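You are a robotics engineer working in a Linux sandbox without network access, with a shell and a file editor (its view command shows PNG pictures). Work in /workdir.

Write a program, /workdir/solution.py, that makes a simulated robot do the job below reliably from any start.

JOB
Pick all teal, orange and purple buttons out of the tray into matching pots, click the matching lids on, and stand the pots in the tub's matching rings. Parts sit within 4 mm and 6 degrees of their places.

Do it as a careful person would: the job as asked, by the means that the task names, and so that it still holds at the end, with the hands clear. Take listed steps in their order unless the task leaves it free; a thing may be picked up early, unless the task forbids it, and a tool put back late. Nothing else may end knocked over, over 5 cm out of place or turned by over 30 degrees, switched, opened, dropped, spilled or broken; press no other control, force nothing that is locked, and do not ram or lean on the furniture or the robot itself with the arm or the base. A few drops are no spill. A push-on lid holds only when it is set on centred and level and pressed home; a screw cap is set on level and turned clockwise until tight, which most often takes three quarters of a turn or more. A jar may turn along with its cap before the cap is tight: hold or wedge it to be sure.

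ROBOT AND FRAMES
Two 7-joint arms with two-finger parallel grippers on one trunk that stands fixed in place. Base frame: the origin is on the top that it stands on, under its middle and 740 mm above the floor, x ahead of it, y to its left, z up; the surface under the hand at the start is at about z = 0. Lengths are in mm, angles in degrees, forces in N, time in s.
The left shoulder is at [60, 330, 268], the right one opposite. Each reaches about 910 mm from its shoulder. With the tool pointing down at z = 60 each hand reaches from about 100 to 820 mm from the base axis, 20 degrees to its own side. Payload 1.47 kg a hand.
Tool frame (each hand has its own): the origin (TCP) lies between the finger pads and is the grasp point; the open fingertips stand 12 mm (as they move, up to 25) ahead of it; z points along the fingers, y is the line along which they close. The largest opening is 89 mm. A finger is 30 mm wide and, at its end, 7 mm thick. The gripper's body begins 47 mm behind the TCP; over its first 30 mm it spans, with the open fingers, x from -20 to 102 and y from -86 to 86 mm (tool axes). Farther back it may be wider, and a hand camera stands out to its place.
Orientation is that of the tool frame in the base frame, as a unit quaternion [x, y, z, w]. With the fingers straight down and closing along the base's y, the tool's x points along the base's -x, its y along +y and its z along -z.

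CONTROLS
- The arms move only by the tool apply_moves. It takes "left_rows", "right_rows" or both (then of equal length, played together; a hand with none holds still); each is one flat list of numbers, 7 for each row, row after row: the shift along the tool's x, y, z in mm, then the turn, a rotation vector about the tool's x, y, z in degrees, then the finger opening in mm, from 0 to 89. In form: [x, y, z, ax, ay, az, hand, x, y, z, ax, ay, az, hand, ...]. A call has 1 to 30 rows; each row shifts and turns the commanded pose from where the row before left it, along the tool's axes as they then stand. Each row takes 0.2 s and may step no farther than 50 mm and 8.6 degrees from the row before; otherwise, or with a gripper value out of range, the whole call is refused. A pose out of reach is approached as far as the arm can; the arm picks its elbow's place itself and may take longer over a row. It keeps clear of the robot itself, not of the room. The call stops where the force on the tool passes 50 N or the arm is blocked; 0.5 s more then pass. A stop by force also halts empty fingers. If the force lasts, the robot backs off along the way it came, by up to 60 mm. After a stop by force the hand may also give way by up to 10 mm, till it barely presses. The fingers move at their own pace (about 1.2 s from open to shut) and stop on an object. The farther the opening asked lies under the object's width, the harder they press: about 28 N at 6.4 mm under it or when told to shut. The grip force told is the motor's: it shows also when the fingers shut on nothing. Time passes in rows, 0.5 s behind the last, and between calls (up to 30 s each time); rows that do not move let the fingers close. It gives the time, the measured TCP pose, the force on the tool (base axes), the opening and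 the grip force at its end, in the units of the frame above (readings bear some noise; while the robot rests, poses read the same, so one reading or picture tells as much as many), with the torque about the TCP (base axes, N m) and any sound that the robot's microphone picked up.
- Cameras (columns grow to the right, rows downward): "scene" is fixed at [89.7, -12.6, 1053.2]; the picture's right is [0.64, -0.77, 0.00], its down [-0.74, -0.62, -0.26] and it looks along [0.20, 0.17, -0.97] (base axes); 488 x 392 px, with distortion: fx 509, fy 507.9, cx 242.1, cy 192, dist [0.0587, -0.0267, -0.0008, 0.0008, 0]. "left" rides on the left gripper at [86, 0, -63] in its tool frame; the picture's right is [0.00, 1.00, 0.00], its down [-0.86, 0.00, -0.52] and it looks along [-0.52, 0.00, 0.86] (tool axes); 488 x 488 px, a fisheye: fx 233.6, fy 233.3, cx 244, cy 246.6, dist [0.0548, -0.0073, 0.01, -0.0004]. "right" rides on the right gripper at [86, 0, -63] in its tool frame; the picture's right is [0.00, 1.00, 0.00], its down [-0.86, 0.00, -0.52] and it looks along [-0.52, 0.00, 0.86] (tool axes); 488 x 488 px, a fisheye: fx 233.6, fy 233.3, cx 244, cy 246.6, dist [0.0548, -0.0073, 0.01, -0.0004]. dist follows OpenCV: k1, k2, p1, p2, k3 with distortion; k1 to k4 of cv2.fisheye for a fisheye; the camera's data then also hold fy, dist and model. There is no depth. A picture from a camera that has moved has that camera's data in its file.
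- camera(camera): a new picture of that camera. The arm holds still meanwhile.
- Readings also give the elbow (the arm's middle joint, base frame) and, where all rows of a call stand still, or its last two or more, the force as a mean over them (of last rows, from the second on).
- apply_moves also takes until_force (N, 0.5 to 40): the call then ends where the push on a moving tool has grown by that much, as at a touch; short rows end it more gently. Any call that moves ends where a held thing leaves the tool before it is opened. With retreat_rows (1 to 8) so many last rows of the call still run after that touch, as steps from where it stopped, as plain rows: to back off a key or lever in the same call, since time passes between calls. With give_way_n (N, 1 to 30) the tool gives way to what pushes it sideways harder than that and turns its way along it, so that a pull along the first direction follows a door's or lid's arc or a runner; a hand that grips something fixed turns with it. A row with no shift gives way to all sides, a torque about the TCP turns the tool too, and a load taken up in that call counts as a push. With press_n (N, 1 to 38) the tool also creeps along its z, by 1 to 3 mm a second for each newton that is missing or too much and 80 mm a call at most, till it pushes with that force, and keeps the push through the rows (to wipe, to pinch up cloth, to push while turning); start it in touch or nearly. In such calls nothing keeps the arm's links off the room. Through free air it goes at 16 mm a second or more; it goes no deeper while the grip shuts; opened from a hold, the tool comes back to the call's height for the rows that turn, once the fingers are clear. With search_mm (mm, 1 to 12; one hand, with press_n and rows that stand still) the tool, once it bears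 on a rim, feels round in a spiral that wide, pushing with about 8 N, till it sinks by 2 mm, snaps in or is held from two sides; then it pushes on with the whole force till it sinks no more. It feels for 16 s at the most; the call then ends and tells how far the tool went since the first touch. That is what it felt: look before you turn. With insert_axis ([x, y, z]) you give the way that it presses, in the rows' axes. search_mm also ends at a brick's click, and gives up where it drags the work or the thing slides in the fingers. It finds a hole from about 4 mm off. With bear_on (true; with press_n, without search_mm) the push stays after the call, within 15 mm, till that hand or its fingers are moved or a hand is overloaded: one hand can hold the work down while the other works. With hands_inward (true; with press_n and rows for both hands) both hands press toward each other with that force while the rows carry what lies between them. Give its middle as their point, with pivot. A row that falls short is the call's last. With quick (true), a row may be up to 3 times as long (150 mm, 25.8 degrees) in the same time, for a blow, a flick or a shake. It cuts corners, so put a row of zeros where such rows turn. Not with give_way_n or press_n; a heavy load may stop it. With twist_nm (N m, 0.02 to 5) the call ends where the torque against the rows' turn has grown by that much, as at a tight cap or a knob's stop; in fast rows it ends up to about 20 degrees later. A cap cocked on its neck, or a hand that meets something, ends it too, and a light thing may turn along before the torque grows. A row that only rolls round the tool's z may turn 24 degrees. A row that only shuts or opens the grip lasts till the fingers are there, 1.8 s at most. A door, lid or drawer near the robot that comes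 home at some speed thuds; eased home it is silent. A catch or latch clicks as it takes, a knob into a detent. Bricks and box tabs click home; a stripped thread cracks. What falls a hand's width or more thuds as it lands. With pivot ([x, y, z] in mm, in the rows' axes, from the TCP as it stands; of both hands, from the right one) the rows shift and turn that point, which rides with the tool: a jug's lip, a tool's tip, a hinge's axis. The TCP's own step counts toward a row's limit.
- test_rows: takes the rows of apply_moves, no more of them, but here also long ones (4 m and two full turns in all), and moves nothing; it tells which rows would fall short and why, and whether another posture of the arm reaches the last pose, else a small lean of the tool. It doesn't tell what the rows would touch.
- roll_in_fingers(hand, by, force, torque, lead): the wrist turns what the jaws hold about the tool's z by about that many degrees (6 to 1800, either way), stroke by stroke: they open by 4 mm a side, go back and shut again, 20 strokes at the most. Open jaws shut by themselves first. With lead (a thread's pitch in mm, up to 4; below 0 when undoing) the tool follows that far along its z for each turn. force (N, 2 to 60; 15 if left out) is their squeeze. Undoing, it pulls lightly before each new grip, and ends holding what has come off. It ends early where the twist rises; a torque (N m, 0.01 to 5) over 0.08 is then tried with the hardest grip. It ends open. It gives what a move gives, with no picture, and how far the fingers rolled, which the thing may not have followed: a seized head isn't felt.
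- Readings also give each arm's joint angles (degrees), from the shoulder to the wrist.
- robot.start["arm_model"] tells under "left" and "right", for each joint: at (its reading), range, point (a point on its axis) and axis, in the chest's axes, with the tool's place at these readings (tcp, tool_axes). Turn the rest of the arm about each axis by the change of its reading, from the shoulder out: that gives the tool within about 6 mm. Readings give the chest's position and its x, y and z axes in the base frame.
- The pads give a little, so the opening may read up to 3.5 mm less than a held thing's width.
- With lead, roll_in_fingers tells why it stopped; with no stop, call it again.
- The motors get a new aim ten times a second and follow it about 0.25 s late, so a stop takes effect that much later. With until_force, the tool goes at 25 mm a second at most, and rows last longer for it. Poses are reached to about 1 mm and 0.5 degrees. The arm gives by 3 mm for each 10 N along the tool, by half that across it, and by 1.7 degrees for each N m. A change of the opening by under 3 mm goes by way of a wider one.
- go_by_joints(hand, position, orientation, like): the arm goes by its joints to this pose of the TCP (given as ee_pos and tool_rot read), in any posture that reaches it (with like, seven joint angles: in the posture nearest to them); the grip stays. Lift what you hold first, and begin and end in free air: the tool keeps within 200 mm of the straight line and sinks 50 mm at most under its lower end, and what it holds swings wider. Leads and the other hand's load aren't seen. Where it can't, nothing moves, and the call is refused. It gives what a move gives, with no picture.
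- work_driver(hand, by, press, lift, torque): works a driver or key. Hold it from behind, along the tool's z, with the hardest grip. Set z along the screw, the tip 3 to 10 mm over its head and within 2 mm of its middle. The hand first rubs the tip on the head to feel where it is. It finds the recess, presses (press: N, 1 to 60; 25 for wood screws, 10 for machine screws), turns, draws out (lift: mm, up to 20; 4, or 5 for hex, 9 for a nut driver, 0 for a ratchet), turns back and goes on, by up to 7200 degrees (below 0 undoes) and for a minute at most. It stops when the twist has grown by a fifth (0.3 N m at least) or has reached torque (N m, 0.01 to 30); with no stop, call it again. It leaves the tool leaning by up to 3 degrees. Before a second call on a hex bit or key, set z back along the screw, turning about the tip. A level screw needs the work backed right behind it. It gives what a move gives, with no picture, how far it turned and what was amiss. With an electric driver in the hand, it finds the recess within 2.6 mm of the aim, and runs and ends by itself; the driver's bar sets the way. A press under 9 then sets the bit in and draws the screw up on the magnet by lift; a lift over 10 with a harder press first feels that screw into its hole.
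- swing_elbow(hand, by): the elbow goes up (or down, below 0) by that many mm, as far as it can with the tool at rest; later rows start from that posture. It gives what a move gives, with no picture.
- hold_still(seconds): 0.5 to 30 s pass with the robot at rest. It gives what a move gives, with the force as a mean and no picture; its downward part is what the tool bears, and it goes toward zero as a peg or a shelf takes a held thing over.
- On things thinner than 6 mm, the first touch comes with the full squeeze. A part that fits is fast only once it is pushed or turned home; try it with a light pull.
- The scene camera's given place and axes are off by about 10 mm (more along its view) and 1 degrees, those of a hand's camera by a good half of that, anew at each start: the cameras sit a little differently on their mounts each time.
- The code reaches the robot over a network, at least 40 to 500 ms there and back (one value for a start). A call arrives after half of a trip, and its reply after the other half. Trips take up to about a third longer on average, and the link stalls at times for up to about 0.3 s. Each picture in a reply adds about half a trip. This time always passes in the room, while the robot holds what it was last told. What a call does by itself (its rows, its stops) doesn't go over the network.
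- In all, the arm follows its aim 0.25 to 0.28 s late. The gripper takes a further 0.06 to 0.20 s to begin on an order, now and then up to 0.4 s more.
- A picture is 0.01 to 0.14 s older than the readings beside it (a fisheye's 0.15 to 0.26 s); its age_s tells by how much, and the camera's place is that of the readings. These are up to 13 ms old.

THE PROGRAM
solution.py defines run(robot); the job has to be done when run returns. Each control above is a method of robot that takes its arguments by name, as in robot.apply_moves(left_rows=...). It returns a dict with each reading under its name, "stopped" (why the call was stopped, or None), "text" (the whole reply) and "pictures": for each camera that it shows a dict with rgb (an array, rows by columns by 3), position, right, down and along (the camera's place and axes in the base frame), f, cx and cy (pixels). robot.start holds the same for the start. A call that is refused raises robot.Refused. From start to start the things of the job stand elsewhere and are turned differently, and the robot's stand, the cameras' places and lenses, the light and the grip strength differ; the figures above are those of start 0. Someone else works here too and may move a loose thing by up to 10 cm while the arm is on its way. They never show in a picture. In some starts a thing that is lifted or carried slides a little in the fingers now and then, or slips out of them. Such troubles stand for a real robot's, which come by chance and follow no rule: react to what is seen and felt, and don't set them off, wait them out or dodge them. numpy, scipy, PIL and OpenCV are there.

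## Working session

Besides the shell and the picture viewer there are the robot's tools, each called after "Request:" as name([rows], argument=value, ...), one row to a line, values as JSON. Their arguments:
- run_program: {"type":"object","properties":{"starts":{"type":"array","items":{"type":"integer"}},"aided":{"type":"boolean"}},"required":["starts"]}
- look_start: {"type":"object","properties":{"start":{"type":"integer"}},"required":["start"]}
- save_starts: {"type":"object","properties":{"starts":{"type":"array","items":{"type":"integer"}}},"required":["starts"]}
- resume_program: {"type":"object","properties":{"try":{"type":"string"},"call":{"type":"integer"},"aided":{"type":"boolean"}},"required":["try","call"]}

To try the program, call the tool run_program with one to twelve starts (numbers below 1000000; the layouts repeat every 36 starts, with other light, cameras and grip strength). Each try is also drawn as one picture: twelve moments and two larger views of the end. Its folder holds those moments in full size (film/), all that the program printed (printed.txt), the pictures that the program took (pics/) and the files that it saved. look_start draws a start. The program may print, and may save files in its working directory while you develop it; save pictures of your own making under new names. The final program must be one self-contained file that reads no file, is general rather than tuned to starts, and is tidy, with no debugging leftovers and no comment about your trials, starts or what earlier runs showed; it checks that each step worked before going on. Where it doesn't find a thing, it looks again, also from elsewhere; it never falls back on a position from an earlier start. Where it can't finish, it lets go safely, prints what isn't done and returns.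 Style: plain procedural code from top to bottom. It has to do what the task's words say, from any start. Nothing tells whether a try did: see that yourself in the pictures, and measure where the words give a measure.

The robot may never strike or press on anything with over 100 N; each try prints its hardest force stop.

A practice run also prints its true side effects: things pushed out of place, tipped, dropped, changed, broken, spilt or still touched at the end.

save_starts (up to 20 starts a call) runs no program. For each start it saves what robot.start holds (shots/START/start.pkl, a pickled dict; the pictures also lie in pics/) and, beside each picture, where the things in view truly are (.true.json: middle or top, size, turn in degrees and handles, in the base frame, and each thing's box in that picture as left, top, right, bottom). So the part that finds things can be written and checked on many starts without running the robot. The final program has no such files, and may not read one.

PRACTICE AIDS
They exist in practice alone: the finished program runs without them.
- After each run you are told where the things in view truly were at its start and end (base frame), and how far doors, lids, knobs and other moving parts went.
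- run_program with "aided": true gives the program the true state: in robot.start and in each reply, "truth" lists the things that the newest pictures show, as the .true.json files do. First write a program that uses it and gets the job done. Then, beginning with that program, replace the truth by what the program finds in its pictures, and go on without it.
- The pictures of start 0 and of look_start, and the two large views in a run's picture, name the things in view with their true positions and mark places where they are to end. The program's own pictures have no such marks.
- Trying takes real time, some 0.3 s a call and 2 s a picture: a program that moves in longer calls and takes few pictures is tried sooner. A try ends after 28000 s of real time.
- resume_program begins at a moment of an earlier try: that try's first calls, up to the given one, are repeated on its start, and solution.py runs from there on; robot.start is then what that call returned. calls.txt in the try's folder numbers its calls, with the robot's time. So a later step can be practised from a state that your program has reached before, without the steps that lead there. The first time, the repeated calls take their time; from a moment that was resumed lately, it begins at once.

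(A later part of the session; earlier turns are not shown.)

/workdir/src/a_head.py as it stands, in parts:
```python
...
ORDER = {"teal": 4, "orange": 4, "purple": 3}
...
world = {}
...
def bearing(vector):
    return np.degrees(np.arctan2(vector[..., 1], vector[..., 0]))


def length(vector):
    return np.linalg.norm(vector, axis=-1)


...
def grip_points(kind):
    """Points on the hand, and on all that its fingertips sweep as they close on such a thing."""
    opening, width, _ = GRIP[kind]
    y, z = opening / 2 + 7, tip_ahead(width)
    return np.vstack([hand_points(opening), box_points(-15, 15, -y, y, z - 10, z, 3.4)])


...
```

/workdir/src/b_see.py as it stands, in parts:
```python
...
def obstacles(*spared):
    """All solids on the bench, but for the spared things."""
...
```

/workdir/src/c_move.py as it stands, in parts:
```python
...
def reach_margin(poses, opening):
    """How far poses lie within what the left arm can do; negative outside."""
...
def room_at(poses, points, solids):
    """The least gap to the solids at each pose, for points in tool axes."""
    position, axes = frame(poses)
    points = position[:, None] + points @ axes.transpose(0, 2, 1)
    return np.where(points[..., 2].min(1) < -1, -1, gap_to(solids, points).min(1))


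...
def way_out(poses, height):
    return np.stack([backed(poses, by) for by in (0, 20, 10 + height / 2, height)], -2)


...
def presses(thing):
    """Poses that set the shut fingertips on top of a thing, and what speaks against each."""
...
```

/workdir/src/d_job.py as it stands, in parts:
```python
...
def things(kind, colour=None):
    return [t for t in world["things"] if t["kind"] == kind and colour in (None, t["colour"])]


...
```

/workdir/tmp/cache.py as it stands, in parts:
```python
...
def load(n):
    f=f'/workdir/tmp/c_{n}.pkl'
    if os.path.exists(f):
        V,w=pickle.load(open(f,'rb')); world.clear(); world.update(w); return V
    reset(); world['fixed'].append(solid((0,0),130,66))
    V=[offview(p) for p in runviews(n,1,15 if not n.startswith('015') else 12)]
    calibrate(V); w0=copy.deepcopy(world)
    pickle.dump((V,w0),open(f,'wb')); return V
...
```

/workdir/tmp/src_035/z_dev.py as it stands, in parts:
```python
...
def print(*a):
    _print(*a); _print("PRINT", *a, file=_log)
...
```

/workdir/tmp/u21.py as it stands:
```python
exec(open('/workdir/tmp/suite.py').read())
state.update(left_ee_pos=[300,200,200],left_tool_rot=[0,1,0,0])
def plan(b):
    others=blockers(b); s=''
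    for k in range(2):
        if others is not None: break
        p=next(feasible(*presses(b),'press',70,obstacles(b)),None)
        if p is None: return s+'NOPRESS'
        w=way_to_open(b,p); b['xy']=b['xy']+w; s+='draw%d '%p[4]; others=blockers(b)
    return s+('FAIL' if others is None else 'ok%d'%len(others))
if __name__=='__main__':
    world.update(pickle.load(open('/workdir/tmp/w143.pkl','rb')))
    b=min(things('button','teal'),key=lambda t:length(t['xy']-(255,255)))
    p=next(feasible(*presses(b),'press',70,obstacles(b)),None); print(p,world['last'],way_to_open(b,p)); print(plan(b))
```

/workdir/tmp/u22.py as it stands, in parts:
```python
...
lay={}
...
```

```bash
cd /workdir && grep -ih -B2 "slip\|thud" runs/*/log.txt | cut -c1-300 | head -20; cat > tmp/u24.py <<'E'
exec(open('/workdir/tmp/u22.py').read().split("def job")[0])
for f in (f'/workdir/tmp/ws_{lay[35]}.pkl','/workdir/tmp/w143.pkl'):
    world.clear(); world.update(pickle.load(open(f,'rb'))); world['failed']=[]
    t=min([t for t in things('button') if t['colour'] in ORDER],key=lambda t:length(t['xy']-(254,253))); print(f,t['xy'],world['tray']['xy'],bearing(world['tray']['axes'][:,0])); t['xy']=np.array([254.,253])
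    P,C=presses(t); r=room_at(P,grip_points('press'),obstacles(t)); m=reach_margin(way_out(P,70),3).min(1)
    for i in np.argsort(-np.minimum(r,m))[:6]: print(P[i].round(),r[i].round(1),m[i].round(),C[i].round())
E
python3 tmp/u24.py
```

```text
387    . l 22  [310.1, 142.5, 90.5, 264.3, 0.4] w 42.8 Fz -0.1 [26, -16, 11, 159, 5, 36, -63] stopped in row 12 (left hand): the held thing left the tool; the commanded pose is now the measured one ['stopped in row 12 (left hand): the held thing left the tool; the commanded pose is now the measured 
388    . l 3  [310.5, 141.5, 132.5, 264.2, 0.4] w 42.8 Fz 0.1 [26, -23, 10, 156, 6, 46, -63]  
PRINT Looking again: the load slipped from the fingers
/workdir/tmp/ws_028_start143.pkl [254.57455683 252.85919668] [289.  120.5] 0.0
[254. 254.  42. -92. -20.] 1.4 41.0 24.0
[254. 249.  41. -92. -30.] 1.3 73.0 36.0
[254. 258.  41.  88.  10.] 1.2 15.0 14.0
[254. 258.  41. -92. -10.] 1.2 15.0 14.0
[254. 252.  42.  68. -20.] 0.7 14.0 30.0
[253. 252.  42.  58. -20.] 0.7 28.0 30.0
/workdir/tmp/w143.pkl [253.76204035 252.92622552] [289.  120.5] 0.0
[254. 254.  42. -92. -20.] 1.4 41.0 24.0
[254. 249.  41. -92. -30.] 1.3 73.0 36.0
[254. 258.  41.  88.  10.] 1.2 15.0 14.0
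[254. 258.  41. -92. -10.] 1.2 15.0 14.0
[254. 252.  42.  68. -20.] 0.7 14.0 30.0
[253. 252.  42.  58. -20.] 0.7 28.0 30.0
```

```bash
cd /workdir && grep -h "left the" runs/020_start47/printed.txt runs/020_start62/printed.txt | cut -c1-250; grep -h -B3 "left the" runs/020_start47/log.txt runs/020_start62/log.txt | cut -c1-200;  grep -h "inhand" runs/03[56]*/log.txt runs/027*/log.txt | sed 's/.*\[//; s/\]//' | awk '{a=$1<0?-$1:$1; if(a>2.5||$2<0.25) printf "%s/%s ",$1,$2; n++} END{print "of",n}'; grep -h "PRINT" runs/02[4-9]*/log.txt runs/03*/log.txt | sed 's/teal\|orange\|purple/C/g' | cut -c1-90 | sort | uniq -c | sort -rn
```

```text
Giving up: the arm was stopped: stopped in row 1 (left hand): the held thing left the tool; the commanded pose is now the measured one
Giving up: the arm was stopped: stopped in row 1 (left hand): the held thing left the tool; the commanded pose is now the measured one
341    . l 9 {'until_force': 3} [507.5, -293.6, 29.8, -43.9, 19.7] w 32.3 Fz 0.2 [40, 66, 27, 58, -39, 43, 29]  
343    . l 1  [507.4, -293.6, 29.6, -43.9, 19.7] w 18.9 Fz 0.0 [40, 66, 27, 58, -39, 43, 29]  
345    . l 5  [498.3, -284.9, 87.4, -43.9, 19.7] w 2.8 Fz 0.5 [38, 57, 29, 64, -37, 46, 29]  
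346    . l 4  [498.2, -285.1, 87.2, -43.9, 19.7] w 2.8 Fz 0.4 [38, 57, 28, 64, -37, 46, 29] stopped in row 1 (left hand): the held thing left the tool; the commanded pose is now the measured one ['sto
PRINT Giving up: the arm was stopped: stopped in row 1 (left hand): the held thing left the tool; the commanded pose is now the measured one
--
446    . l 10 {'until_force': 3} [372.9, -149.6, 27.5, 213.2, -0.1] w 32.3 Fz 1.1 [36, 37, 22, 102, -20, 43, -76]  
448    . l 1  [372.8, -149.6, 27.4, 213.2, -0.1] w 19.0 Fz 0.1 [36, 37, 22, 102, -20, 43, -76]  
449    . l 4  [372.8, -150.9, 86.2, 213.2, -0.1] w 2.7 Fz 0.5 [35, 31, 25, 101, -17, 50, -78]  
450    . l 3  [373.6, -151.3, 87.2, 213.4, -0.1] w 2.7 Fz 1.4 [35, 31, 25, 101, -17, 50, -78] stopped in row 1 (left hand): the held thing left the tool; the commanded pose is now the measured one ['s
PRINT Giving up: the arm was stopped: stopped in row 1 (left hand): the held thing left the tool; the commanded pose is now the measured one
2.51/0.22 -0.2/0.24 0.2/0.24 -0.17/0.24 -2.53/0.7 0.36/0.22 of 204
     43 PRINT Looking again: there is no free way for the hand with the C button
     43 PRINT Done.
     12 PRINT Looking again: the fingers missed the C button
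     11 PRINT Looking again: the fingers met something on their way to the C button
      4 PRINT Not done: one C button lies loose; not all C buttons were seen to go into their pot;
      4 PRINT Giving up: there is no free way for the hand with the C button
      3 PRINT Looking again: the C button is not where it was
      2 PRINT Looking again: the C pot is not where it was
      1 PRINT stay r 92.7 z 34.8 [  4.4 -26.2] w 24.8 [10.8, -0.8, -0.5] None ["left joints allow 
      1 PRINT shut r 92.7 z 34.8 [  4.4 -26.2] w 24.8 [10.8, -0.7, -1.2] None ["left joints allow 
      1 PRINT out58 r 92.9 z 34.9 [  4.5 -26. ] w 24.8 [-0.4, -1.0, -0.5] stopped in row 1 (left h
      1 PRINT out10 r 92.9 z 34.8 [  4.7 -26. ] w 24.8 [1.1, 1.2, -1.2] stopped in row 2 (left han
      1 PRINT in r 85.5 z 32.5 [  4.4 -26.8] w 89.1 [0.2, -0.6, -0.2] None ["left joints allow a t
      1 PRINT b40 r 103.7 z 67.4 [  3.9 -26.8] w 89.1 [-0.6, -0.7, 0.0] None ["left joints allow a
      1 PRINT b20 r 93.2 z 48.7 [  3.9 -27.3] w 89.1 [0.8, 0.1, 0.1] None ["left joints allow a tu
      1 PRINT again r 85.5 z 32.5 [  4.4 -26.8] w 89.1 [-0.5, 0.5, 0.3] None ["left joints allow a
      1 PRINT Not done: one C button lies loose; the C lid is not on; the C lid is not on; the C l
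      1 PRINT Looking again: the fingers missed the C lid
      1 PRINT Looking again: the fingers met something on their way to the C pot
      1 PRINT Looking again: the C lid did not click on
      1 PRINT Looking again: something is in the way over the C pot
      1 PRINT Giving up: the fingers met something on their way to the C button
      1 PRINT 20 op 32 lean -30 tw 0  98 100 103 106 109 109
      1 PRINT 20 op 32 lean -24 tw 0  102 102 102 105 108 108
      1 PRINT -7 op 32 lean -30 tw 30  107 109 112 115 118 118
      1 PRINT -7 op 32 lean -30 tw 10  101 102 105 110 112 112
      1 PRINT -7 op 32 lean -30 tw 0  99 100 103 107 110 110
      1 PRINT -7 op 32 lean -30 tw -30  107 109 112 115 118 118
      1 PRINT -7 op 32 lean -30 tw -10  99 102 104 108 111 111
      1 PRINT -7 op 32 lean -24 tw 0  102 101 102 105 108 108
      1 PRINT -7 op 19 lean -30 tw 30  103 104 107 110 115 115
      1 PRINT -7 op 19 lean -30 tw 10  99 101 104 107 111 112
      1 PRINT -7 op 19 lean -30 tw 0  97 99 102 105 110 111
      1 PRINT -7 op 19 lean -30 tw -30  103 104 107 110 115 115
      1 PRINT -7 op 19 lean -30 tw -10  98 99 102 105 111 111
      1 PRINT -7 op 19 lean -24 tw 0  102 102 102 103 108 110
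      1 PRINT -67 op 32 lean -30 tw 0  86 88 91 94 99 99
      1 PRINT -67 op 32 lean -24 tw 0  101 101 99 97 96 97
      1 PRINT -35 op 32 lean -30 tw 0  94 97 99 104 107 107
      1 PRINT -35 op 32 lean -24 tw 0  101 101 101 100 105 105
```

Request:
run_program(starts=[143,46,47,62,336,339,340,341,342,344,345,346], aided=true)

```text
start 143: the program ran to its end; ended at 604 s after 467 calls; force stops 0; side effects: none; picture: runs/037_start143/film.png
truly, at the start (base frame, mm): order tub middle [440.0, 126.0, 12.0], turned -92.0 degrees; teal button pot middle [356.0, 316.0, 21.0], turned -99.0 degrees; teal coat button middle [342.0, 204.0, 11.0], turned 167.0 degrees; teal coat button middle [311.0, -189.0, 7.0], turned 137.0 degrees; teal coat button middle [255.0, 255.0, 7.0], turned 133.0 degrees; teal coat button middle [356.0, -149.0, 7.0], turned -88.0 degrees; orange button pot middle [449.0, 328.0, 21.0], turned 40.0 degrees; orange coat button middle [180.0, 111.0, 7.0], turned 173.0 degrees; orange coat button middle [390.0, -102.0, 7.0], turned -148.0 degrees; orange coat button middle [132.0, 238.0, 7.0], turned 157.0 degrees; orange coat button middle [178.0, 280.0, 7.0], turned 108.0 degrees; purple button pot middle [279.0, 329.0, 21.0], turned -178.0 degrees; purple coat button middle [221.0, 315.0, 7.0], turned -87.0 degrees; purple coat button middle [251.0, 98.0, 11.0], turned -77.0 degrees; purple coat button middle [168.0, 52.0, 7.0], turned -55.0 degrees; teal snap lid middle [274.0, -66.0, 5.0], turned 87.0 degrees
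truly, at the end (base frame, mm): order tub middle [440.0, 126.0, 12.0], turned -92.0 degrees; teal button pot middle [442.0, 199.0, 24.0], turned -114.0 degrees; orange button pot middle [440.0, 126.0, 24.0], turned 11.0 degrees; purple button pot middle [435.0, 51.0, 24.0], turned 147.0 degrees; teal snap lid middle [442.0, 199.0, 43.0], turned 161.0 degrees; orange snap lid middle [440.0, 126.0, 43.0], turned -57.0 degrees; purple snap lid middle [435.0, 51.0, 43.0], turned -32.0 degrees; medium teal button middle [261.0, 474.0, 14.0], turned 90.0 degrees; large black button middle [317.0, 474.0, 14.0], turned 90.0 degrees; small teal button middle [261.0, 416.0, 14.0], turned 90.0 degrees; large orange button middle [317.0, 416.0, 14.0], turned 90.0 degrees; button block middle [345.0, 445.0, 6.0], turned -90.0 degrees; small black button middle [373.0, 474.0, 14.0], turned 90.0 degrees; small orange button middle [373.0, 416.0, 14.0], turned 90.0 degrees; small pink button middle [429.0, 474.0, 14.0], turned 90.0 degrees; empty shade card middle [335.0, 650.0, 7.0], turned -90.0 degrees
Done.

start 46: the program ran to its end; ended at 762 s after 579 calls; force stops 0; side effects: none; picture: runs/037_start46/film.png
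truly, at the start (base frame, mm): order tub middle [450.0, 138.0, 12.0], turned -84.0 degrees; teal button pot middle [370.0, 314.0, 21.0], turned -103.0 degrees; teal coat button middle [185.0, 346.0, 7.0], turned 82.0 degrees; teal coat button middle [155.0, 267.0, 7.0], turned -103.0 degrees; teal coat button middle [260.0, -84.0, 7.0], turned 4.0 degrees; teal coat button middle [159.0, -21.0, 7.0], turned 159.0 degrees; orange button pot middle [456.0, 343.0, 21.0], turned -58.0 degrees; orange coat button middle [112.0, 170.0, 7.0], turned -19.0 degrees; orange coat button middle [268.0, -121.0, 7.0], turned 3.0 degrees; orange coat button middle [209.0, 271.0, 7.0], turned 138.0 degrees; orange coat button middle [164.0, 155.0, 7.0], turned -162.0 degrees; purple button pot middle [274.0, 292.0, 21.0], turned -101.0 degrees; purple coat button middle [475.0, -152.0, 7.0], turned 3.0 degrees; purple coat button middle [224.0, 164.0, 11.0], turned -152.0 degrees; purple coat button middle [347.0, 205.0, 11.0], turned -80.0 degrees; teal snap lid middle [348.0, -201.0, 5.0], turned 169.0 degrees
truly, at the end (base frame, mm): order tub middle [447.0, 138.0, 12.0], turned -85.0 degrees; teal button pot middle [440.0, 212.0, 24.0], turned -119.0 degrees; orange button pot middle [447.0, 137.0, 24.0], turned -85.0 degrees; purple button pot middle [454.0, 65.0, 24.0], turned -124.0 degrees; teal snap lid middle [440.0, 212.0, 43.0], turned -159.0 degrees; orange snap lid middle [447.0, 137.0, 43.0], turned 170.0 degrees; purple snap lid middle [454.0, 65.0, 43.0], turned 82.0 degrees; medium teal button middle [261.0, 474.0, 14.0], turned 90.0 degrees; large black button middle [317.0, 474.0, 14.0], turned 90.0 degrees; small teal button middle [261.0, 416.0, 14.0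], turned 90.0 degrees; large orange button middle [317.0, 416.0, 14.0], turned 90.0 degrees; small black button middle [373.0, 474.0, 14.0], turned 90.0 degrees; button block middle [345.0, 445.0, 6.0], turned -90.0 degrees; small orange button middle [373.0, 416.0, 14.0], turned 90.0 degrees; empty shade card middle [335.0, 650.0, 7.0], turned -90.0 degrees; small pink button middle [429.0, 474.0, 14.0], turned 90.0 degrees
Looking again: the fingers missed the teal button
Looking again: the orange lid did not click on
Done.

start 47: the program ran to its end; ended at 707 s after 497 calls; force stops 0; side effects: none; picture: runs/037_start47/film.png
truly, at the start (base frame, mm): order tub middle [453.0, 5.0, 12.0], turned -88.0 degrees; teal button pot middle [388.0, 207.0, 21.0], turned -87.0 degrees; teal coat button middle [351.0, 21.0, 11.0], turned 116.0 degrees; teal coat button middle [509.0, -292.0, 7.0], turned 162.0 degrees; teal coat button middle [504.0, 286.0, 7.0], turned -68.0 degrees; teal coat button middle [172.0, 31.0, 7.0], turned 169.0 degrees; orange button pot middle [470.0, 201.0, 21.0], turned 84.0 degrees; orange coat button middle [146.0, -96.0, 7.0], turned -24.0 degrees; orange coat button middle [116.0, 198.0, 7.0], turned -38.0 degrees; orange coat button middle [201.0, -147.0, 7.0], turned -3.0 degrees; orange coat button middle [160.0, 143.0, 7.0], turned 80.0 degrees; purple button pot middle [273.0, 210.0, 21.0], turned -83.0 degrees; purple coat button middle [200.0, 130.0, 7.0], turned 131.0 degrees; purple coat button middle [162.0, -205.0, 7.0], turned -10.0 degrees; purple coat button middle [224.0, -68.0, 11.0], turned 55.0 degrees; teal snap lid middle [271.0, -172.0, 5.0], turned 58.0 degrees
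truly, at the end (base frame, mm): order tub middle [451.0, 4.0, 12.0], turned -88.0 degrees; teal button pot middle [449.0, 78.0, 24.0], turned -101.0 degrees; orange button pot middle [451.0, 3.0, 24.0], turned 61.0 degrees; purple button pot middle [455.0, -70.0, 24.0], turned -97.0 degrees; teal snap lid middle [449.0, 78.0, 43.0], turned 139.0 degrees; orange snap lid middle [451.0, 3.0, 43.0], turned 99.0 degrees; purple snap lid middle [455.0, -70.0, 43.0], turned 47.0 degrees; medium teal button middle [261.0, 374.0, 14.0], turned 90.0 degrees; large black button middle [317.0, 374.0, 14.0], turned 90.0 degrees; empty shade card middle [335.0, 550.0, 7.0], turned -90.0 degrees; small teal button middle [261.0, 316.0, 14.0], turned 90.0 degrees; small black button middle [373.0, 374.0, 14.0], turned 90.0 degrees; large orange button middle [317.0, 316.0, 14.0], turned 90.0 degrees; button block middle [345.0, 345.0, 6.0], turned -90.0 degrees; small orange button middle [373.0, 316.0, 14.0], turned 90.0 degrees; small pink button middle [429.0, 374.0, 14.0], turned 90.0 degrees
Looking again: the fingers missed the orange button
Done.

start 62: the program ran to its end; ended at 1642 s after 1139 calls; force stops 0; side effects: none; picture: runs/037_start62/film.png
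truly, at the start (base frame, mm): order tub middle [445.0, 120.0, 12.0], turned -90.0 degrees; teal button pot middle [370.0, 341.0, 21.0], turned -85.0 degrees; teal coat button middle [478.0, -46.0, 7.0], turned 46.0 degrees; teal coat button middle [229.0, 278.0, 7.0], turned -7.0 degrees; teal coat button middle [96.0, 135.0, 7.0], turned 79.0 degrees; teal coat button middle [374.0, -64.0, 7.0], turned -121.0 degrees; orange button pot middle [541.0, 289.0, 21.0], turned 99.0 degrees; orange coat button middle [336.0, 40.0, 11.0], turned -74.0 degrees; orange coat button middle [219.0, 329.0, 7.0], turned -89.0 degrees; orange coat button middle [373.0, -149.0, 7.0], turned 116.0 degrees; orange coat button middle [153.0, 324.0, 7.0], turned -167.0 degrees; purple button pot middle [288.0, 312.0, 21.0], turned -92.0 degrees; purple coat button middle [200.0, 156.0, 7.0], turned 12.0 degrees; purple coat button middle [191.0, -52.0, 7.0], turned -83.0 degrees; purple coat button middle [236.0, -119.0, 7.0], turned -26.0 degrees; teal snap lid middle [285.0, -58.0, 5.0], turned 89.0 degrees
truly, at the end (base frame, mm): order tub middle [450.0, 118.0, 12.0], turned -95.0 degrees; teal button pot middle [456.0, 192.0, 24.0], turned -110.0 degrees; orange button pot middle [450.0, 117.0, 24.0], turned 63.0 degrees; purple button pot middle [443.0, 44.0, 24.0], turned -63.0 degrees; teal snap lid middle [456.0, 192.0, 43.0], turned 96.0 degrees; orange snap lid middle [450.0, 117.0, 43.0], turned 19.0 degrees; purple snap lid middle [443.0, 44.0, 43.0], turned 151.0 degrees; medium teal button middle [261.0, 474.0, 14.0], turned 90.0 degrees; small teal button middle [261.0, 416.0, 14.0], turned 90.0 degrees; large black button middle [317.0, 474.0, 14.0], turned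 90.0 degrees; large orange button middle [317.0, 416.0, 14.0], turned 90.0 degrees; button block middle [345.0, 445.0, 6.0], turned -90.0 degrees; small black button middle [373.0, 474.0, 14.0], turned 90.0 degrees; small orange button middle [373.0, 416.0, 14.0], turned 90.0 degrees; small pink button middle [429.0, 474.0, 14.0], turned 90.0 degrees; empty shade card middle [335.0, 650.0, 7.0], turned -90.0 degrees
Looking again: the fingers met something on their way to the orange button
Looking again: there is no free way for the hand with the orange button
Looking again: the fingers met something on their way to the orange button
Looking again: there is no free way for the hand with the orange button
Looking again: the fingers met something on their way to the orange button
Looking again: there is no free way for the hand with the orange button
Looking again: the fingers met something on their way to the orange button
Looking again: there is no free way for the hand with the orange button
Looking again: the fingers met something on their way to the orange button
Looking again: there is no free way for the hand with the orange button
Looking again: the purple lid sits askew in the fingers
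Looking again: the purple lid sits askew in the fingers
Done.

start 336: the program ran to its end; ended at 694 s after 459 calls; force stops 0; side effects: none; picture: runs/037_start336/film.png
truly, at the start (base frame, mm): order tub middle [449.0, 207.0, 12.0], turned -95.0 degrees; teal button pot middle [376.0, 444.0, 21.0], turned -119.0 degrees; teal coat button middle [339.0, -27.0, 7.0], turned -112.0 degrees; teal coat button middle [279.0, 137.0, 11.0], turned -97.0 degrees; teal coat button middle [344.0, 184.0, 11.0], turned 44.0 degrees; teal coat button middle [233.0, 269.0, 11.0], turned 7.0 degrees; orange button pot middle [459.0, 414.0, 21.0], turned -86.0 degrees; orange coat button middle [341.0, 362.0, 7.0], turned 162.0 degrees; orange coat button middle [284.0, 384.0, 7.0], turned 113.0 degrees; orange coat button middle [173.0, 163.0, 7.0], turned -11.0 degrees; orange coat button middle [534.0, 492.0, 7.0], turned 1.0 degrees; purple button pot middle [240.0, 446.0, 21.0], turned 102.0 degrees; purple coat button middle [499.0, 30.0, 7.0], turned 163.0 degrees; purple coat button middle [187.0, 374.0, 7.0], turned -10.0 degrees; purple coat button middle [269.0, 34.0, 7.0], turned -150.0 degrees; teal snap lid middle [590.0, -79.0, 5.0], turned 73.0 degrees
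truly, at the end (base frame, mm): order tub middle [448.0, 208.0, 12.0], turned -97.0 degrees; teal button pot middle [458.0, 282.0, 24.0], turned -147.0 degrees; orange button pot middle [449.0, 209.0, 24.0], turned -115.0 degrees; purple button pot middle [440.0, 135.0, 24.0], turned 44.0 degrees; teal snap lid middle [458.0, 282.0, 43.0], turned 82.0 degrees; orange snap lid middle [449.0, 209.0, 43.0], turned -9.0 degrees; purple snap lid middle [440.0, 135.0, 43.0], turned -37.0 degrees; small teal button middle [261.0, 516.0, 14.0], turned 90.0 degrees; large orange button middle [317.0, 516.0, 14.0], turned 90.0 degrees; medium teal button middle [261.0, 574.0, 14.0], turned 90.0 degrees; large black button middle [317.0, 574.0, 14.0], turned 90.0 degrees; button block middle [345.0, 545.0, 6.0], turned -90.0 degrees; small orange button middle [373.0, 516.0, 14.0], turned 90.0 degrees; small black button middle [373.0, 574.0, 14.0], turned 90.0 degrees; pink coat button middle [248.0, 307.0, 11.0], turned 90.0 degrees; small pink button middle [429.0, 574.0, 14.0], turned 90.0 degrees
Done.

start 339: the program ran to its end; ended at 671 s after 463 calls; force stops 0; side effects: none; picture: runs/037_start339/film.png
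truly, at the start (base frame, mm): order tub middle [450.0, 109.0, 12.0], turned -90.0 degrees; teal button pot middle [127.0, 221.0, 21.0], turned 87.0 degrees; teal coat button middle [315.0, 27.0, 11.0], turned 56.0 degrees; teal coat button middle [465.0, -61.0, 7.0], turned 5.0 degrees; teal coat button middle [199.0, 48.0, 7.0], turned 105.0 degrees; teal coat button middle [347.0, -172.0, 7.0], turned 6.0 degrees; orange button pot middle [420.0, 277.0, 21.0], turned 1.0 degrees; orange coat button middle [137.0, 12.0, 7.0], turned -45.0 degrees; orange coat button middle [251.0, 77.0, 11.0], turned 26.0 degrees; orange coat button middle [325.0, 294.0, 7.0], turned 128.0 degrees; orange coat button middle [486.0, -133.0, 7.0], turned 163.0 degrees; purple button pot middle [253.0, 330.0, 21.0], turned -86.0 degrees; purple coat button middle [310.0, -43.0, 7.0], turned 70.0 degrees; purple coat button middle [162.0, 151.0, 7.0], turned -103.0 degrees; purple coat button middle [106.0, 85.0, 7.0], turned 62.0 degrees; teal snap lid middle [120.0, -63.0, 5.0], turned 86.0 degrees
truly, at the end (base frame, mm): order tub middle [449.0, 109.0, 12.0], turned -92.0 degrees; teal button pot middle [452.0, 182.0, 24.0], turned 176.0 degrees; orange button pot middle [449.0, 110.0, 24.0], turned -18.0 degrees; purple button pot middle [447.0, 33.0, 24.0], turned -143.0 degrees; teal snap lid middle [452.0, 182.0, 43.0], turned 148.0 degrees; orange snap lid middle [449.0, 110.0, 43.0], turned 114.0 degrees; purple snap lid middle [447.0, 33.0, 43.0], turned 107.0 degrees; medium teal button middle [261.0, 474.0, 14.0], turned 90.0 degrees; small teal button middle [261.0, 416.0, 14.0], turned 90.0 degrees; large black button middle [317.0, 474.0, 14.0], turned 90.0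 degrees; large orange button middle [317.0, 416.0, 14.0], turned 90.0 degrees; button block middle [345.0, 445.0, 6.0], turned -90.0 degrees; small black button middle [373.0, 474.0, 14.0], turned 90.0 degrees; small orange button middle [373.0, 416.0, 14.0], turned 90.0 degrees; small pink button middle [429.0, 474.0, 14.0], turned 90.0 degrees; empty shade card middle [335.0, 650.0, 7.0], turned -90.0 degrees
Done.

start 340: the program ran to its end; ended at 663 s after 516 calls; force stops 0; side effects: none; picture: runs/037_start340/film.png
truly, at the start (base frame, mm): order tub middle [445.0, 120.0, 12.0], turned -90.0 degrees; teal button pot middle [374.0, 305.0, 21.0], turned -93.0 degrees; teal coat button middle [315.0, 14.0, 11.0], turned 20.0 degrees; teal coat button middle [141.0, 106.0, 7.0], turned 112.0 degrees; teal coat button middle [372.0, -55.0, 7.0], turned -114.0 degrees; teal coat button middle [442.0, 281.0, 7.0], turned 97.0 degrees; orange button pot middle [475.0, 347.0, 21.0], turned -86.0 degrees; orange coat button middle [248.0, -45.0, 7.0], turned 12.0 degrees; orange coat button middle [123.0, 14.0, 7.0], turned -108.0 degrees; orange coat button middle [157.0, 154.0, 7.0], turned -94.0 degrees; orange coat button middle [148.0, 57.0, 7.0], turned -72.0 degrees; purple button pot middle [291.0, 330.0, 21.0], turned -64.0 degrees; purple coat button middle [157.0, 273.0, 7.0], turned -111.0 degrees; purple coat button middle [148.0, 319.0, 7.0], turned -124.0 degrees; purple coat button middle [340.0, 112.0, 11.0], turned 76.0 degrees; teal snap lid middle [286.0, -157.0, 5.0], turned -62.0 degrees
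truly, at the end (base frame, mm): order tub middle [445.0, 120.0, 12.0], turned -90.0 degrees; teal button pot middle [445.0, 195.0, 24.0], turned -108.0 degrees; orange button pot middle [445.0, 121.0, 24.0], turned -118.0 degrees; purple button pot middle [446.0, 47.0, 24.0], turned -99.0 degrees; teal snap lid middle [445.0, 195.0, 43.0], turned -15.0 degrees; orange snap lid middle [445.0, 121.0, 43.0], turned -168.0 degrees; purple snap lid middle [446.0, 47.0, 43.0], turned -96.0 degrees; medium teal button middle [261.0, 474.0, 14.0], turned 90.0 degrees; small teal button middle [261.0, 416.0, 14.0], turned 90.0 degrees; large black button middle [317.0, 474.0, 14.0], turned 90.0 degrees; large orange button middle [317.0, 416.0, 14.0], turned 90.0 degrees; button block middle [345.0, 445.0, 6.0], turned -90.0 degrees; small black button middle [373.0, 474.0, 14.0], turned 90.0 degrees; small orange button middle [373.0, 416.0, 14.0], turned 90.0 degrees; small pink button middle [429.0, 474.0, 14.0], turned 90.0 degrees; empty shade card middle [335.0, 650.0, 7.0], turned -90.0 degrees
Looking again: something is in the way over the orange pot
Done.

start 341: the program ran to its end; ended at 643 s after 487 calls; force stops 0; side effects: none; picture: runs/037_start341/film.png
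truly, at the start (base frame, mm): order tub middle [451.0, 94.0, 12.0], turned -86.0 degrees; teal button pot middle [513.0, 425.0, 21.0], turned -105.0 degrees; teal coat button middle [240.0, 307.0, 7.0], turned -83.0 degrees; teal coat button middle [127.0, 80.0, 7.0], turned 5.0 degrees; teal coat button middle [451.0, -61.0, 7.0], turned 111.0 degrees; teal coat button middle [229.0, -37.0, 7.0], turned 128.0 degrees; orange button pot middle [489.0, 302.0, 21.0], turned -9.0 degrees; orange coat button middle [218.0, 367.0, 7.0], turned -46.0 degrees; orange coat button middle [164.0, -57.0, 7.0], turned 3.0 degrees; orange coat button middle [163.0, 155.0, 7.0], turned 130.0 degrees; orange coat button middle [377.0, 301.0, 7.0], turned -34.0 degrees; purple button pot middle [319.0, 298.0, 21.0], turned -4.0 degrees; purple coat button middle [176.0, 95.0, 7.0], turned -18.0 degrees; purple coat button middle [412.0, 247.0, 7.0], turned 79.0 degrees; purple coat button middle [257.0, 26.0, 11.0], turned -45.0 degrees; teal snap lid middle [301.0, -55.0, 5.0], turned 95.0 degrees
truly, at the end (base frame, mm): order tub middle [451.0, 94.0, 12.0], turned -86.0 degrees; teal button pot middle [446.0, 169.0, 24.0], turned -139.0 degrees; orange button pot middle [451.0, 94.0, 24.0], turned 13.0 degrees; purple button pot middle [456.0, 21.0, 24.0], turned -36.0 degrees; teal snap lid middle [446.0, 169.0, 43.0], turned 151.0 degrees; orange snap lid middle [451.0, 94.0, 43.0], turned -126.0 degrees; purple snap lid middle [456.0, 21.0, 43.0], turned -11.0 degrees; medium teal button middle [261.0, 474.0, 14.0], turned 90.0 degrees; small teal button middle [261.0, 416.0, 14.0], turned 90.0 degrees; large black button middle [317.0, 474.0, 14.0], turned 90.0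 degrees; large orange button middle [317.0, 416.0, 14.0], turned 90.0 degrees; button block middle [345.0, 445.0, 6.0], turned -90.0 degrees; small black button middle [373.0, 474.0, 14.0], turned 90.0 degrees; small orange button middle [373.0, 416.0, 14.0], turned 90.0 degrees; small pink button middle [429.0, 474.0, 14.0], turned 90.0 degrees; empty shade card middle [335.0, 650.0, 7.0], turned -90.0 degrees
Looking again: the fingers missed the orange button
Done.

start 342: the program ran to its end; ended at 624 s after 440 calls; force stops 0; side effects: none; picture: runs/037_start342/film.png
truly, at the start (base frame, mm): order tub middle [445.0, 220.0, 12.0], turned -90.0 degrees; teal button pot middle [568.0, 514.0, 21.0], turned -120.0 degrees; teal coat button middle [318.0, 23.0, 7.0], turned 177.0 degrees; teal coat button middle [429.0, -102.0, 7.0], turned 150.0 degrees; teal coat button middle [289.0, 439.0, 7.0], turned -157.0 degrees; teal coat button middle [250.0, 175.0, 11.0], turned 105.0 degrees; orange button pot middle [425.0, 405.0, 21.0], turned 84.0 degrees; orange coat button middle [376.0, 18.0, 7.0], turned -153.0 degrees; orange coat button middle [354.0, 403.0, 7.0], turned 40.0 degrees; orange coat button middle [193.0, 232.0, 7.0], turned -17.0 degrees; orange coat button middle [534.0, -50.0, 7.0], turned 87.0 degrees; purple button pot middle [110.0, 157.0, 21.0], turned -101.0 degrees; purple coat button middle [299.0, 378.0, 7.0], turned -37.0 degrees; purple coat button middle [350.0, 151.0, 11.0], turned -100.0 degrees; purple coat button middle [353.0, 215.0, 11.0], turned -77.0 degrees; teal snap lid middle [144.0, 56.0, 5.0], turned -93.0 degrees
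truly, at the end (base frame, mm): order tub middle [443.0, 220.0, 12.0], turned -93.0 degrees; teal button pot middle [447.0, 293.0, 24.0], turned -145.0 degrees; orange button pot middle [443.0, 219.0, 24.0], turned 57.0 degrees; purple button pot middle [440.0, 145.0, 24.0], turned -63.0 degrees; teal snap lid middle [447.0, 293.0, 43.0], turned 42.0 degrees; orange snap lid middle [443.0, 219.0, 43.0], turned -91.0 degrees; purple snap lid middle [440.0, 145.0, 43.0], turned -91.0 degrees; small teal button middle [261.0, 516.0, 14.0], turned 90.0 degrees; large orange button middle [317.0, 516.0, 14.0], turned 90.0 degrees; medium teal button middle [261.0, 574.0, 14.0], turned 90.0 degrees; large black button middle [317.0, 574.0, 14.0], turned 90.0 degrees; button block middle [345.0, 545.0, 6.0], turned -90.0 degrees; small orange button middle [373.0, 516.0, 14.0], turned 90.0 degrees; small black button middle [373.0, 574.0, 14.0], turned 90.0 degrees; pink coat button middle [248.0, 307.0, 11.0], turned 90.0 degrees; small pink button middle [429.0, 574.0, 14.0], turned 90.0 degrees
Done.

start 344: the program ran to its end; ended at 747 s after 522 calls; force stops 0; side effects: none; picture: runs/037_start344/film.png
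truly, at the start (base frame, mm): order tub middle [445.0, 120.0, 12.0], turned -90.0 degrees; teal button pot middle [225.0, 316.0, 21.0], turned 31.0 degrees; teal coat button middle [288.0, 20.0, 11.0], turned -41.0 degrees; teal coat button middle [331.0, -37.0, 7.0], turned -63.0 degrees; teal coat button middle [351.0, 305.0, 7.0], turned 125.0 degrees; teal coat button middle [489.0, -121.0, 7.0], turned 83.0 degrees; orange button pot middle [454.0, 347.0, 21.0], turned -95.0 degrees; orange coat button middle [149.0, -12.0, 7.0], turned 40.0 degrees; orange coat button middle [335.0, -144.0, 7.0], turned -178.0 degrees; orange coat button middle [346.0, -80.0, 7.0], turned 18.0 degrees; orange coat button middle [388.0, -63.0, 7.0], turned -164.0 degrees; purple button pot middle [108.0, 188.0, 21.0], turned 32.0 degrees; purple coat button middle [423.0, 288.0, 7.0], turned 55.0 degrees; purple coat button middle [361.0, 353.0, 7.0], turned 36.0 degrees; purple coat button middle [213.0, -30.0, 7.0], turned -179.0 degrees; teal snap lid middle [262.0, -90.0, 5.0], turned -178.0 degrees
truly, at the end (base frame, mm): order tub middle [442.0, 119.0, 12.0], turned -93.0 degrees; teal button pot middle [446.0, 193.0, 24.0], turned 17.0 degrees; teal coat button middle [438.0, 206.0, 13.0], turned -115.0 degrees; orange button pot middle [441.0, 119.0, 24.0], turned -126.0 degrees; purple button pot middle [439.0, 46.0, 24.0], turned 176.0 degrees; teal snap lid middle [446.0, 193.0, 43.0], turned -133.0 degrees; orange snap lid middle [441.0, 119.0, 43.0], turned -8.0 degrees; purple snap lid middle [439.0, 46.0, 43.0], turned -57.0 degrees; medium teal button middle [261.0, 474.0, 14.0], turned 90.0 degrees; small teal button middle [261.0, 416.0, 14.0],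 turned 90.0 degrees; large black button middle [317.0, 474.0, 14.0], turned 90.0 degrees; large orange button middle [317.0, 416.0, 14.0], turned 90.0 degrees; button block middle [345.0, 445.0, 6.0], turned -90.0 degrees; small black button middle [373.0, 474.0, 14.0], turned 90.0 degrees; small orange button middle [373.0, 416.0, 14.0], turned 90.0 degrees; small pink button middle [429.0, 474.0, 14.0], turned 90.0 degrees
Looking again: the orange ring is not where it was
Done.

start 345: the program ran to its end; ended at 608 s after 465 calls; force stops 0; side effects: none; picture: runs/037_start345/film.png
truly, at the start (base frame, mm): order tub middle [461.0, 132.0, 12.0], turned -91.0 degrees; teal button pot middle [395.0, 308.0, 21.0], turned -89.0 degrees; teal coat button middle [434.0, -181.0, 7.0], turned 149.0 degrees; teal coat button middle [129.0, 221.0, 7.0], turned 37.0 degrees; teal coat button middle [411.0, 364.0, 7.0], turned 108.0 degrees; teal coat button middle [265.0, -43.0, 7.0], turned -161.0 degrees; orange button pot middle [478.0, 344.0, 21.0], turned -104.0 degrees; orange coat button middle [132.0, 165.0, 7.0], turned 80.0 degrees; orange coat button middle [214.0, -36.0, 7.0], turned -72.0 degrees; orange coat button middle [196.0, 37.0, 7.0], turned -116.0 degrees; orange coat button middle [473.0, -169.0, 7.0], turned -8.0 degrees; purple button pot middle [314.0, 341.0, 21.0], turned -103.0 degrees; purple coat button middle [161.0, 70.0, 7.0], turned 37.0 degrees; purple coat button middle [353.0, -139.0, 7.0], turned 142.0 degrees; purple coat button middle [117.0, 71.0, 7.0], turned 162.0 degrees; teal snap lid middle [272.0, -157.0, 5.0], turned -12.0 degrees
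truly, at the end (base frame, mm): order tub middle [463.0, 133.0, 12.0], turned -94.0 degrees; teal button pot middle [467.0, 207.0, 24.0], turned -105.0 degrees; orange button pot middle [462.0, 133.0, 24.0], turned -136.0 degrees; purple button pot middle [458.0, 58.0, 24.0], turned -139.0 degrees; teal snap lid middle [467.0, 207.0, 43.0], turned 115.0 degrees; orange snap lid middle [462.0, 133.0, 43.0], turned 127.0 degrees; purple snap lid middle [458.0, 58.0, 43.0], turned 134.0 degrees; medium teal button middle [261.0, 474.0, 14.0], turned 90.0 degrees; small teal button middle [261.0, 416.0, 14.0], turned 90.0 degrees; large black button middle [317.0, 474.0, 14.0], turned 90.0 degrees; large orange button middle [317.0, 416.0, 14.0], turned 90.0 degrees; button block middle [345.0, 445.0, 6.0], turned -90.0 degrees; small black button middle [373.0, 474.0, 14.0], turned 90.0 degrees; small orange button middle [373.0, 416.0, 14.0], turned 90.0 degrees; small pink button middle [429.0, 474.0, 14.0], turned 90.0 degrees; empty shade card middle [335.0, 650.0, 7.0], turned -90.0 degrees
Looking again: the fingers missed the orange lid
Done.

start 346: the program ran to its end; ended at 630 s after 472 calls; force stops 0; side effects: none; picture: runs/037_start346/film.png
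truly, at the start (base frame, mm): order tub middle [440.0, 170.0, 12.0], turned -91.0 degrees; teal button pot middle [362.0, 357.0, 21.0], turned -172.0 degrees; teal coat button middle [327.0, 111.0, 11.0], turned 125.0 degrees; teal coat button middle [356.0, -44.0, 7.0], turned -37.0 degrees; teal coat button middle [488.0, 323.0, 7.0], turned -50.0 degrees; teal coat button middle [174.0, 107.0, 7.0], turned 176.0 degrees; orange button pot middle [472.0, 396.0, 21.0], turned 22.0 degrees; orange coat button middle [194.0, 354.0, 7.0], turned 1.0 degrees; orange coat button middle [340.0, 23.0, 7.0], turned 85.0 degrees; orange coat button middle [276.0, 0.0, 7.0], turned -56.0 degrees; orange coat button middle [244.0, 175.0, 11.0], turned -1.0 degrees; purple button pot middle [271.0, 384.0, 21.0], turned -79.0 degrees; purple coat button middle [232.0, 69.0, 11.0], turned -146.0 degrees; purple coat button middle [130.0, 27.0, 7.0], turned -178.0 degrees; purple coat button middle [149.0, 281.0, 7.0], turned 167.0 degrees; teal snap lid middle [272.0, -101.0, 5.0], turned -16.0 degrees
truly, at the end (base frame, mm): order tub middle [441.0, 170.0, 12.0], turned -91.0 degrees; teal button pot middle [443.0, 244.0, 24.0], turned 170.0 degrees; orange button pot middle [441.0, 171.0, 24.0], turned -9.0 degrees; purple button pot middle [440.0, 96.0, 24.0], turned -65.0 degrees; teal snap lid middle [443.0, 244.0, 43.0], turned 75.0 degrees; orange snap lid middle [441.0, 171.0, 43.0], turned -26.0 degrees; purple snap lid middle [440.0, 96.0, 43.0], turned 4.0 degrees; small teal button middle [261.0, 466.0, 14.0], turned 90.0 degrees; medium teal button middle [261.0, 524.0, 14.0], turned 90.0 degrees; large orange button middle [317.0, 466.0, 14.0], turned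 90.0 degrees; large black button middle [317.0, 524.0, 14.0], turned 90.0 degrees; button block middle [345.0, 495.0, 6.0], turned -90.0 degrees; small orange button middle [373.0, 466.0, 14.0], turned 90.0 degrees; small black button middle [373.0, 524.0, 14.0], turned 90.0 degrees; small pink button middle [429.0, 524.0, 14.0], turned 90.0 degrees; pink coat button middle [248.0, 257.0, 11.0], turned 90.0 degrees
Done.
```

```bash
cd /workdir && f=runs/037_start62/log.txt; grep -n "PRINT\|PICK\|DRAW\|SET DOWN" $f | cut -c1-110 | head -60; n=$(grep -n -m1 PRINT $f | cut -d: -f1); sed -n "$((n-12)),$((n+1))p" $f | cut -c1-230
```

```text
50:60 PICK purple pot pot [289. 311.]
60:94 SET DOWN pot [424. 290.]
67:106 PICK orange button button [154. 322.]
76:PRINT Looking again: the fingers met something on their way to the orange button
117:171 PICK orange button button [219. 328.]
135:206 PICK teal button button [229. 277.]
152:233 PICK teal button button [ 97. 135.]
170:262 PICK purple button button [202. 156.]
188:290 PICK orange button button [336.  39.]
204:317 PICK purple button button [192. -53.]
221:346 PICK purple button button [ 236. -119.]
237:374 PICK teal button button [375. -65.]
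252:398 PICK teal button button [477. -47.]
268:426 PICK orange button button [ 373. -150.]
284:455 DRAW OUT orange button [154. 323.]
287:PRINT Looking again: there is no free way for the hand with the orange button
318:510 PICK orange button button [154. 323.]
329:PRINT Looking again: the fingers met something on their way to the orange button
361:586 DRAW OUT orange button [154. 322.]
365:PRINT Looking again: there is no free way for the hand with the orange button
396:648 PICK orange button button [154. 323.]
407:PRINT Looking again: the fingers met something on their way to the orange button
439:725 DRAW OUT orange button [154. 323.]
443:PRINT Looking again: there is no free way for the hand with the orange button
473:787 PICK orange button button [154. 322.]
482:PRINT Looking again: the fingers met something on their way to the orange button
512:858 DRAW OUT orange button [154. 323.]
516:PRINT Looking again: there is no free way for the hand with the orange button
546:918 PICK orange button button [154. 323.]
557:PRINT Looking again: the fingers met something on their way to the orange button
587:992 DRAW OUT orange button [154. 323.]
591:PRINT Looking again: there is no free way for the hand with the orange button
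621:1054 PICK orange button button [154. 323.]
669:1143 PICK teal lid lid [285. -59.]
691:1183 PICK orange lid lid [ 307. -170.]
714:1224 PICK purple lid lid [ 467. -147.]
731:PRINT Looking again: the purple lid sits askew in the fingers
732:1256 SET DOWN lid [ 412. -148.]
765:1323 PICK purple lid lid [ 411. -149.]
781:PRINT Looking again: the purple lid sits askew in the fingers
782:1352 SET DOWN lid [ 412. -148.]
816:1418 PICK purple lid lid [ 411. -149.]
841:1463 PICK teal pot closed [373. 341.]
862:1493 PICK orange pot closed [544. 290.]
884:1545 PICK purple pot closed [430. 292.]
930:PRINT Done.
103    . l 10 {'until_force': 3} [425.9, 291.9, 38.6, -76.2, 0.1] w 53.8 Fz 0.5 [-14, 3, 19, 150, -2, 26, -68] stopped in row 10 (left hand): the force on the tool changed by as much as was asked; the commanded pose now lies on th
104    . l 1  [425.9, 291.9, 38.6, -76.4, 0.1] w 66.1 Fz 0.7 [-14, 3, 19, 150, -2, 26, -68]  
106    . l 4  [426.4, 291.0, 100.6, -76.4, 0.1] w 66.1 Fz 0.5 [-13, -7, 19, 147, 3, 39, -73]  
106 PICK orange button button [154. 322.]
110    . l 11  [308.7, 309.4, 188.5, -4.5, 0.1] w 32.1 Fz -0.4 [-19, -48, 22, 159, 17, 67, -16]  
111    . l joints  [309.4, 309.3, 189.7, -4.5, 0.1] w 32.1 Fz 0.1 [2, -44, 2, 160, 1, 64, -1]  
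114    . l 6  [199.1, 320.4, 87.4, -4.9, -35.2] w 32.1 Fz -0.9 [1, -19, 2, 162, 0, 71, -1]  
114 over [160. 322.  30.  -5. -35.] twist 0.0 room 9.9 margin 2.0
114   locate pic 17 orange button fit 0.92 share 0.68 shift [-2.  -0.2] ERR prior [1.2 1.6] best [-2.   1.5] found [-0.8  1.4] z 7.0 tilt 0
117    . l 7 {'until_force': 4} [169.4, 320.0, 47.7, -4.9, -35.2] w 32.1 Fz 0.6 [2, -16, 3, 169, 1, 62, 0]  
118    . l 2 {'until_force': 4} [168.9, 321.1, 46.5, -4.3, -34.7] w 32.1 Fz -0.1 [1, -17, 3, 170, 1, 61, 0]  
120    . l 9 {'until_force': 3} [168.5, 322.0, 45.8, -4.3, -34.7] w 32.1 Fz -0.1 [1, -17, 3, 170, 0, 61, 0]  ["left hand out of reach, approached as far as the arm can: row 3 (row 3: the arm would meet the robot's body; short by 4
PRINT Looking again: the fingers met something on their way to the orange button
122    . l 6  [216.3, 316.6, 115.6, -4.2, -34.6] w 32.1 Fz 0.3 [1, -21, 2, 158, 1, 77, 0]  
```

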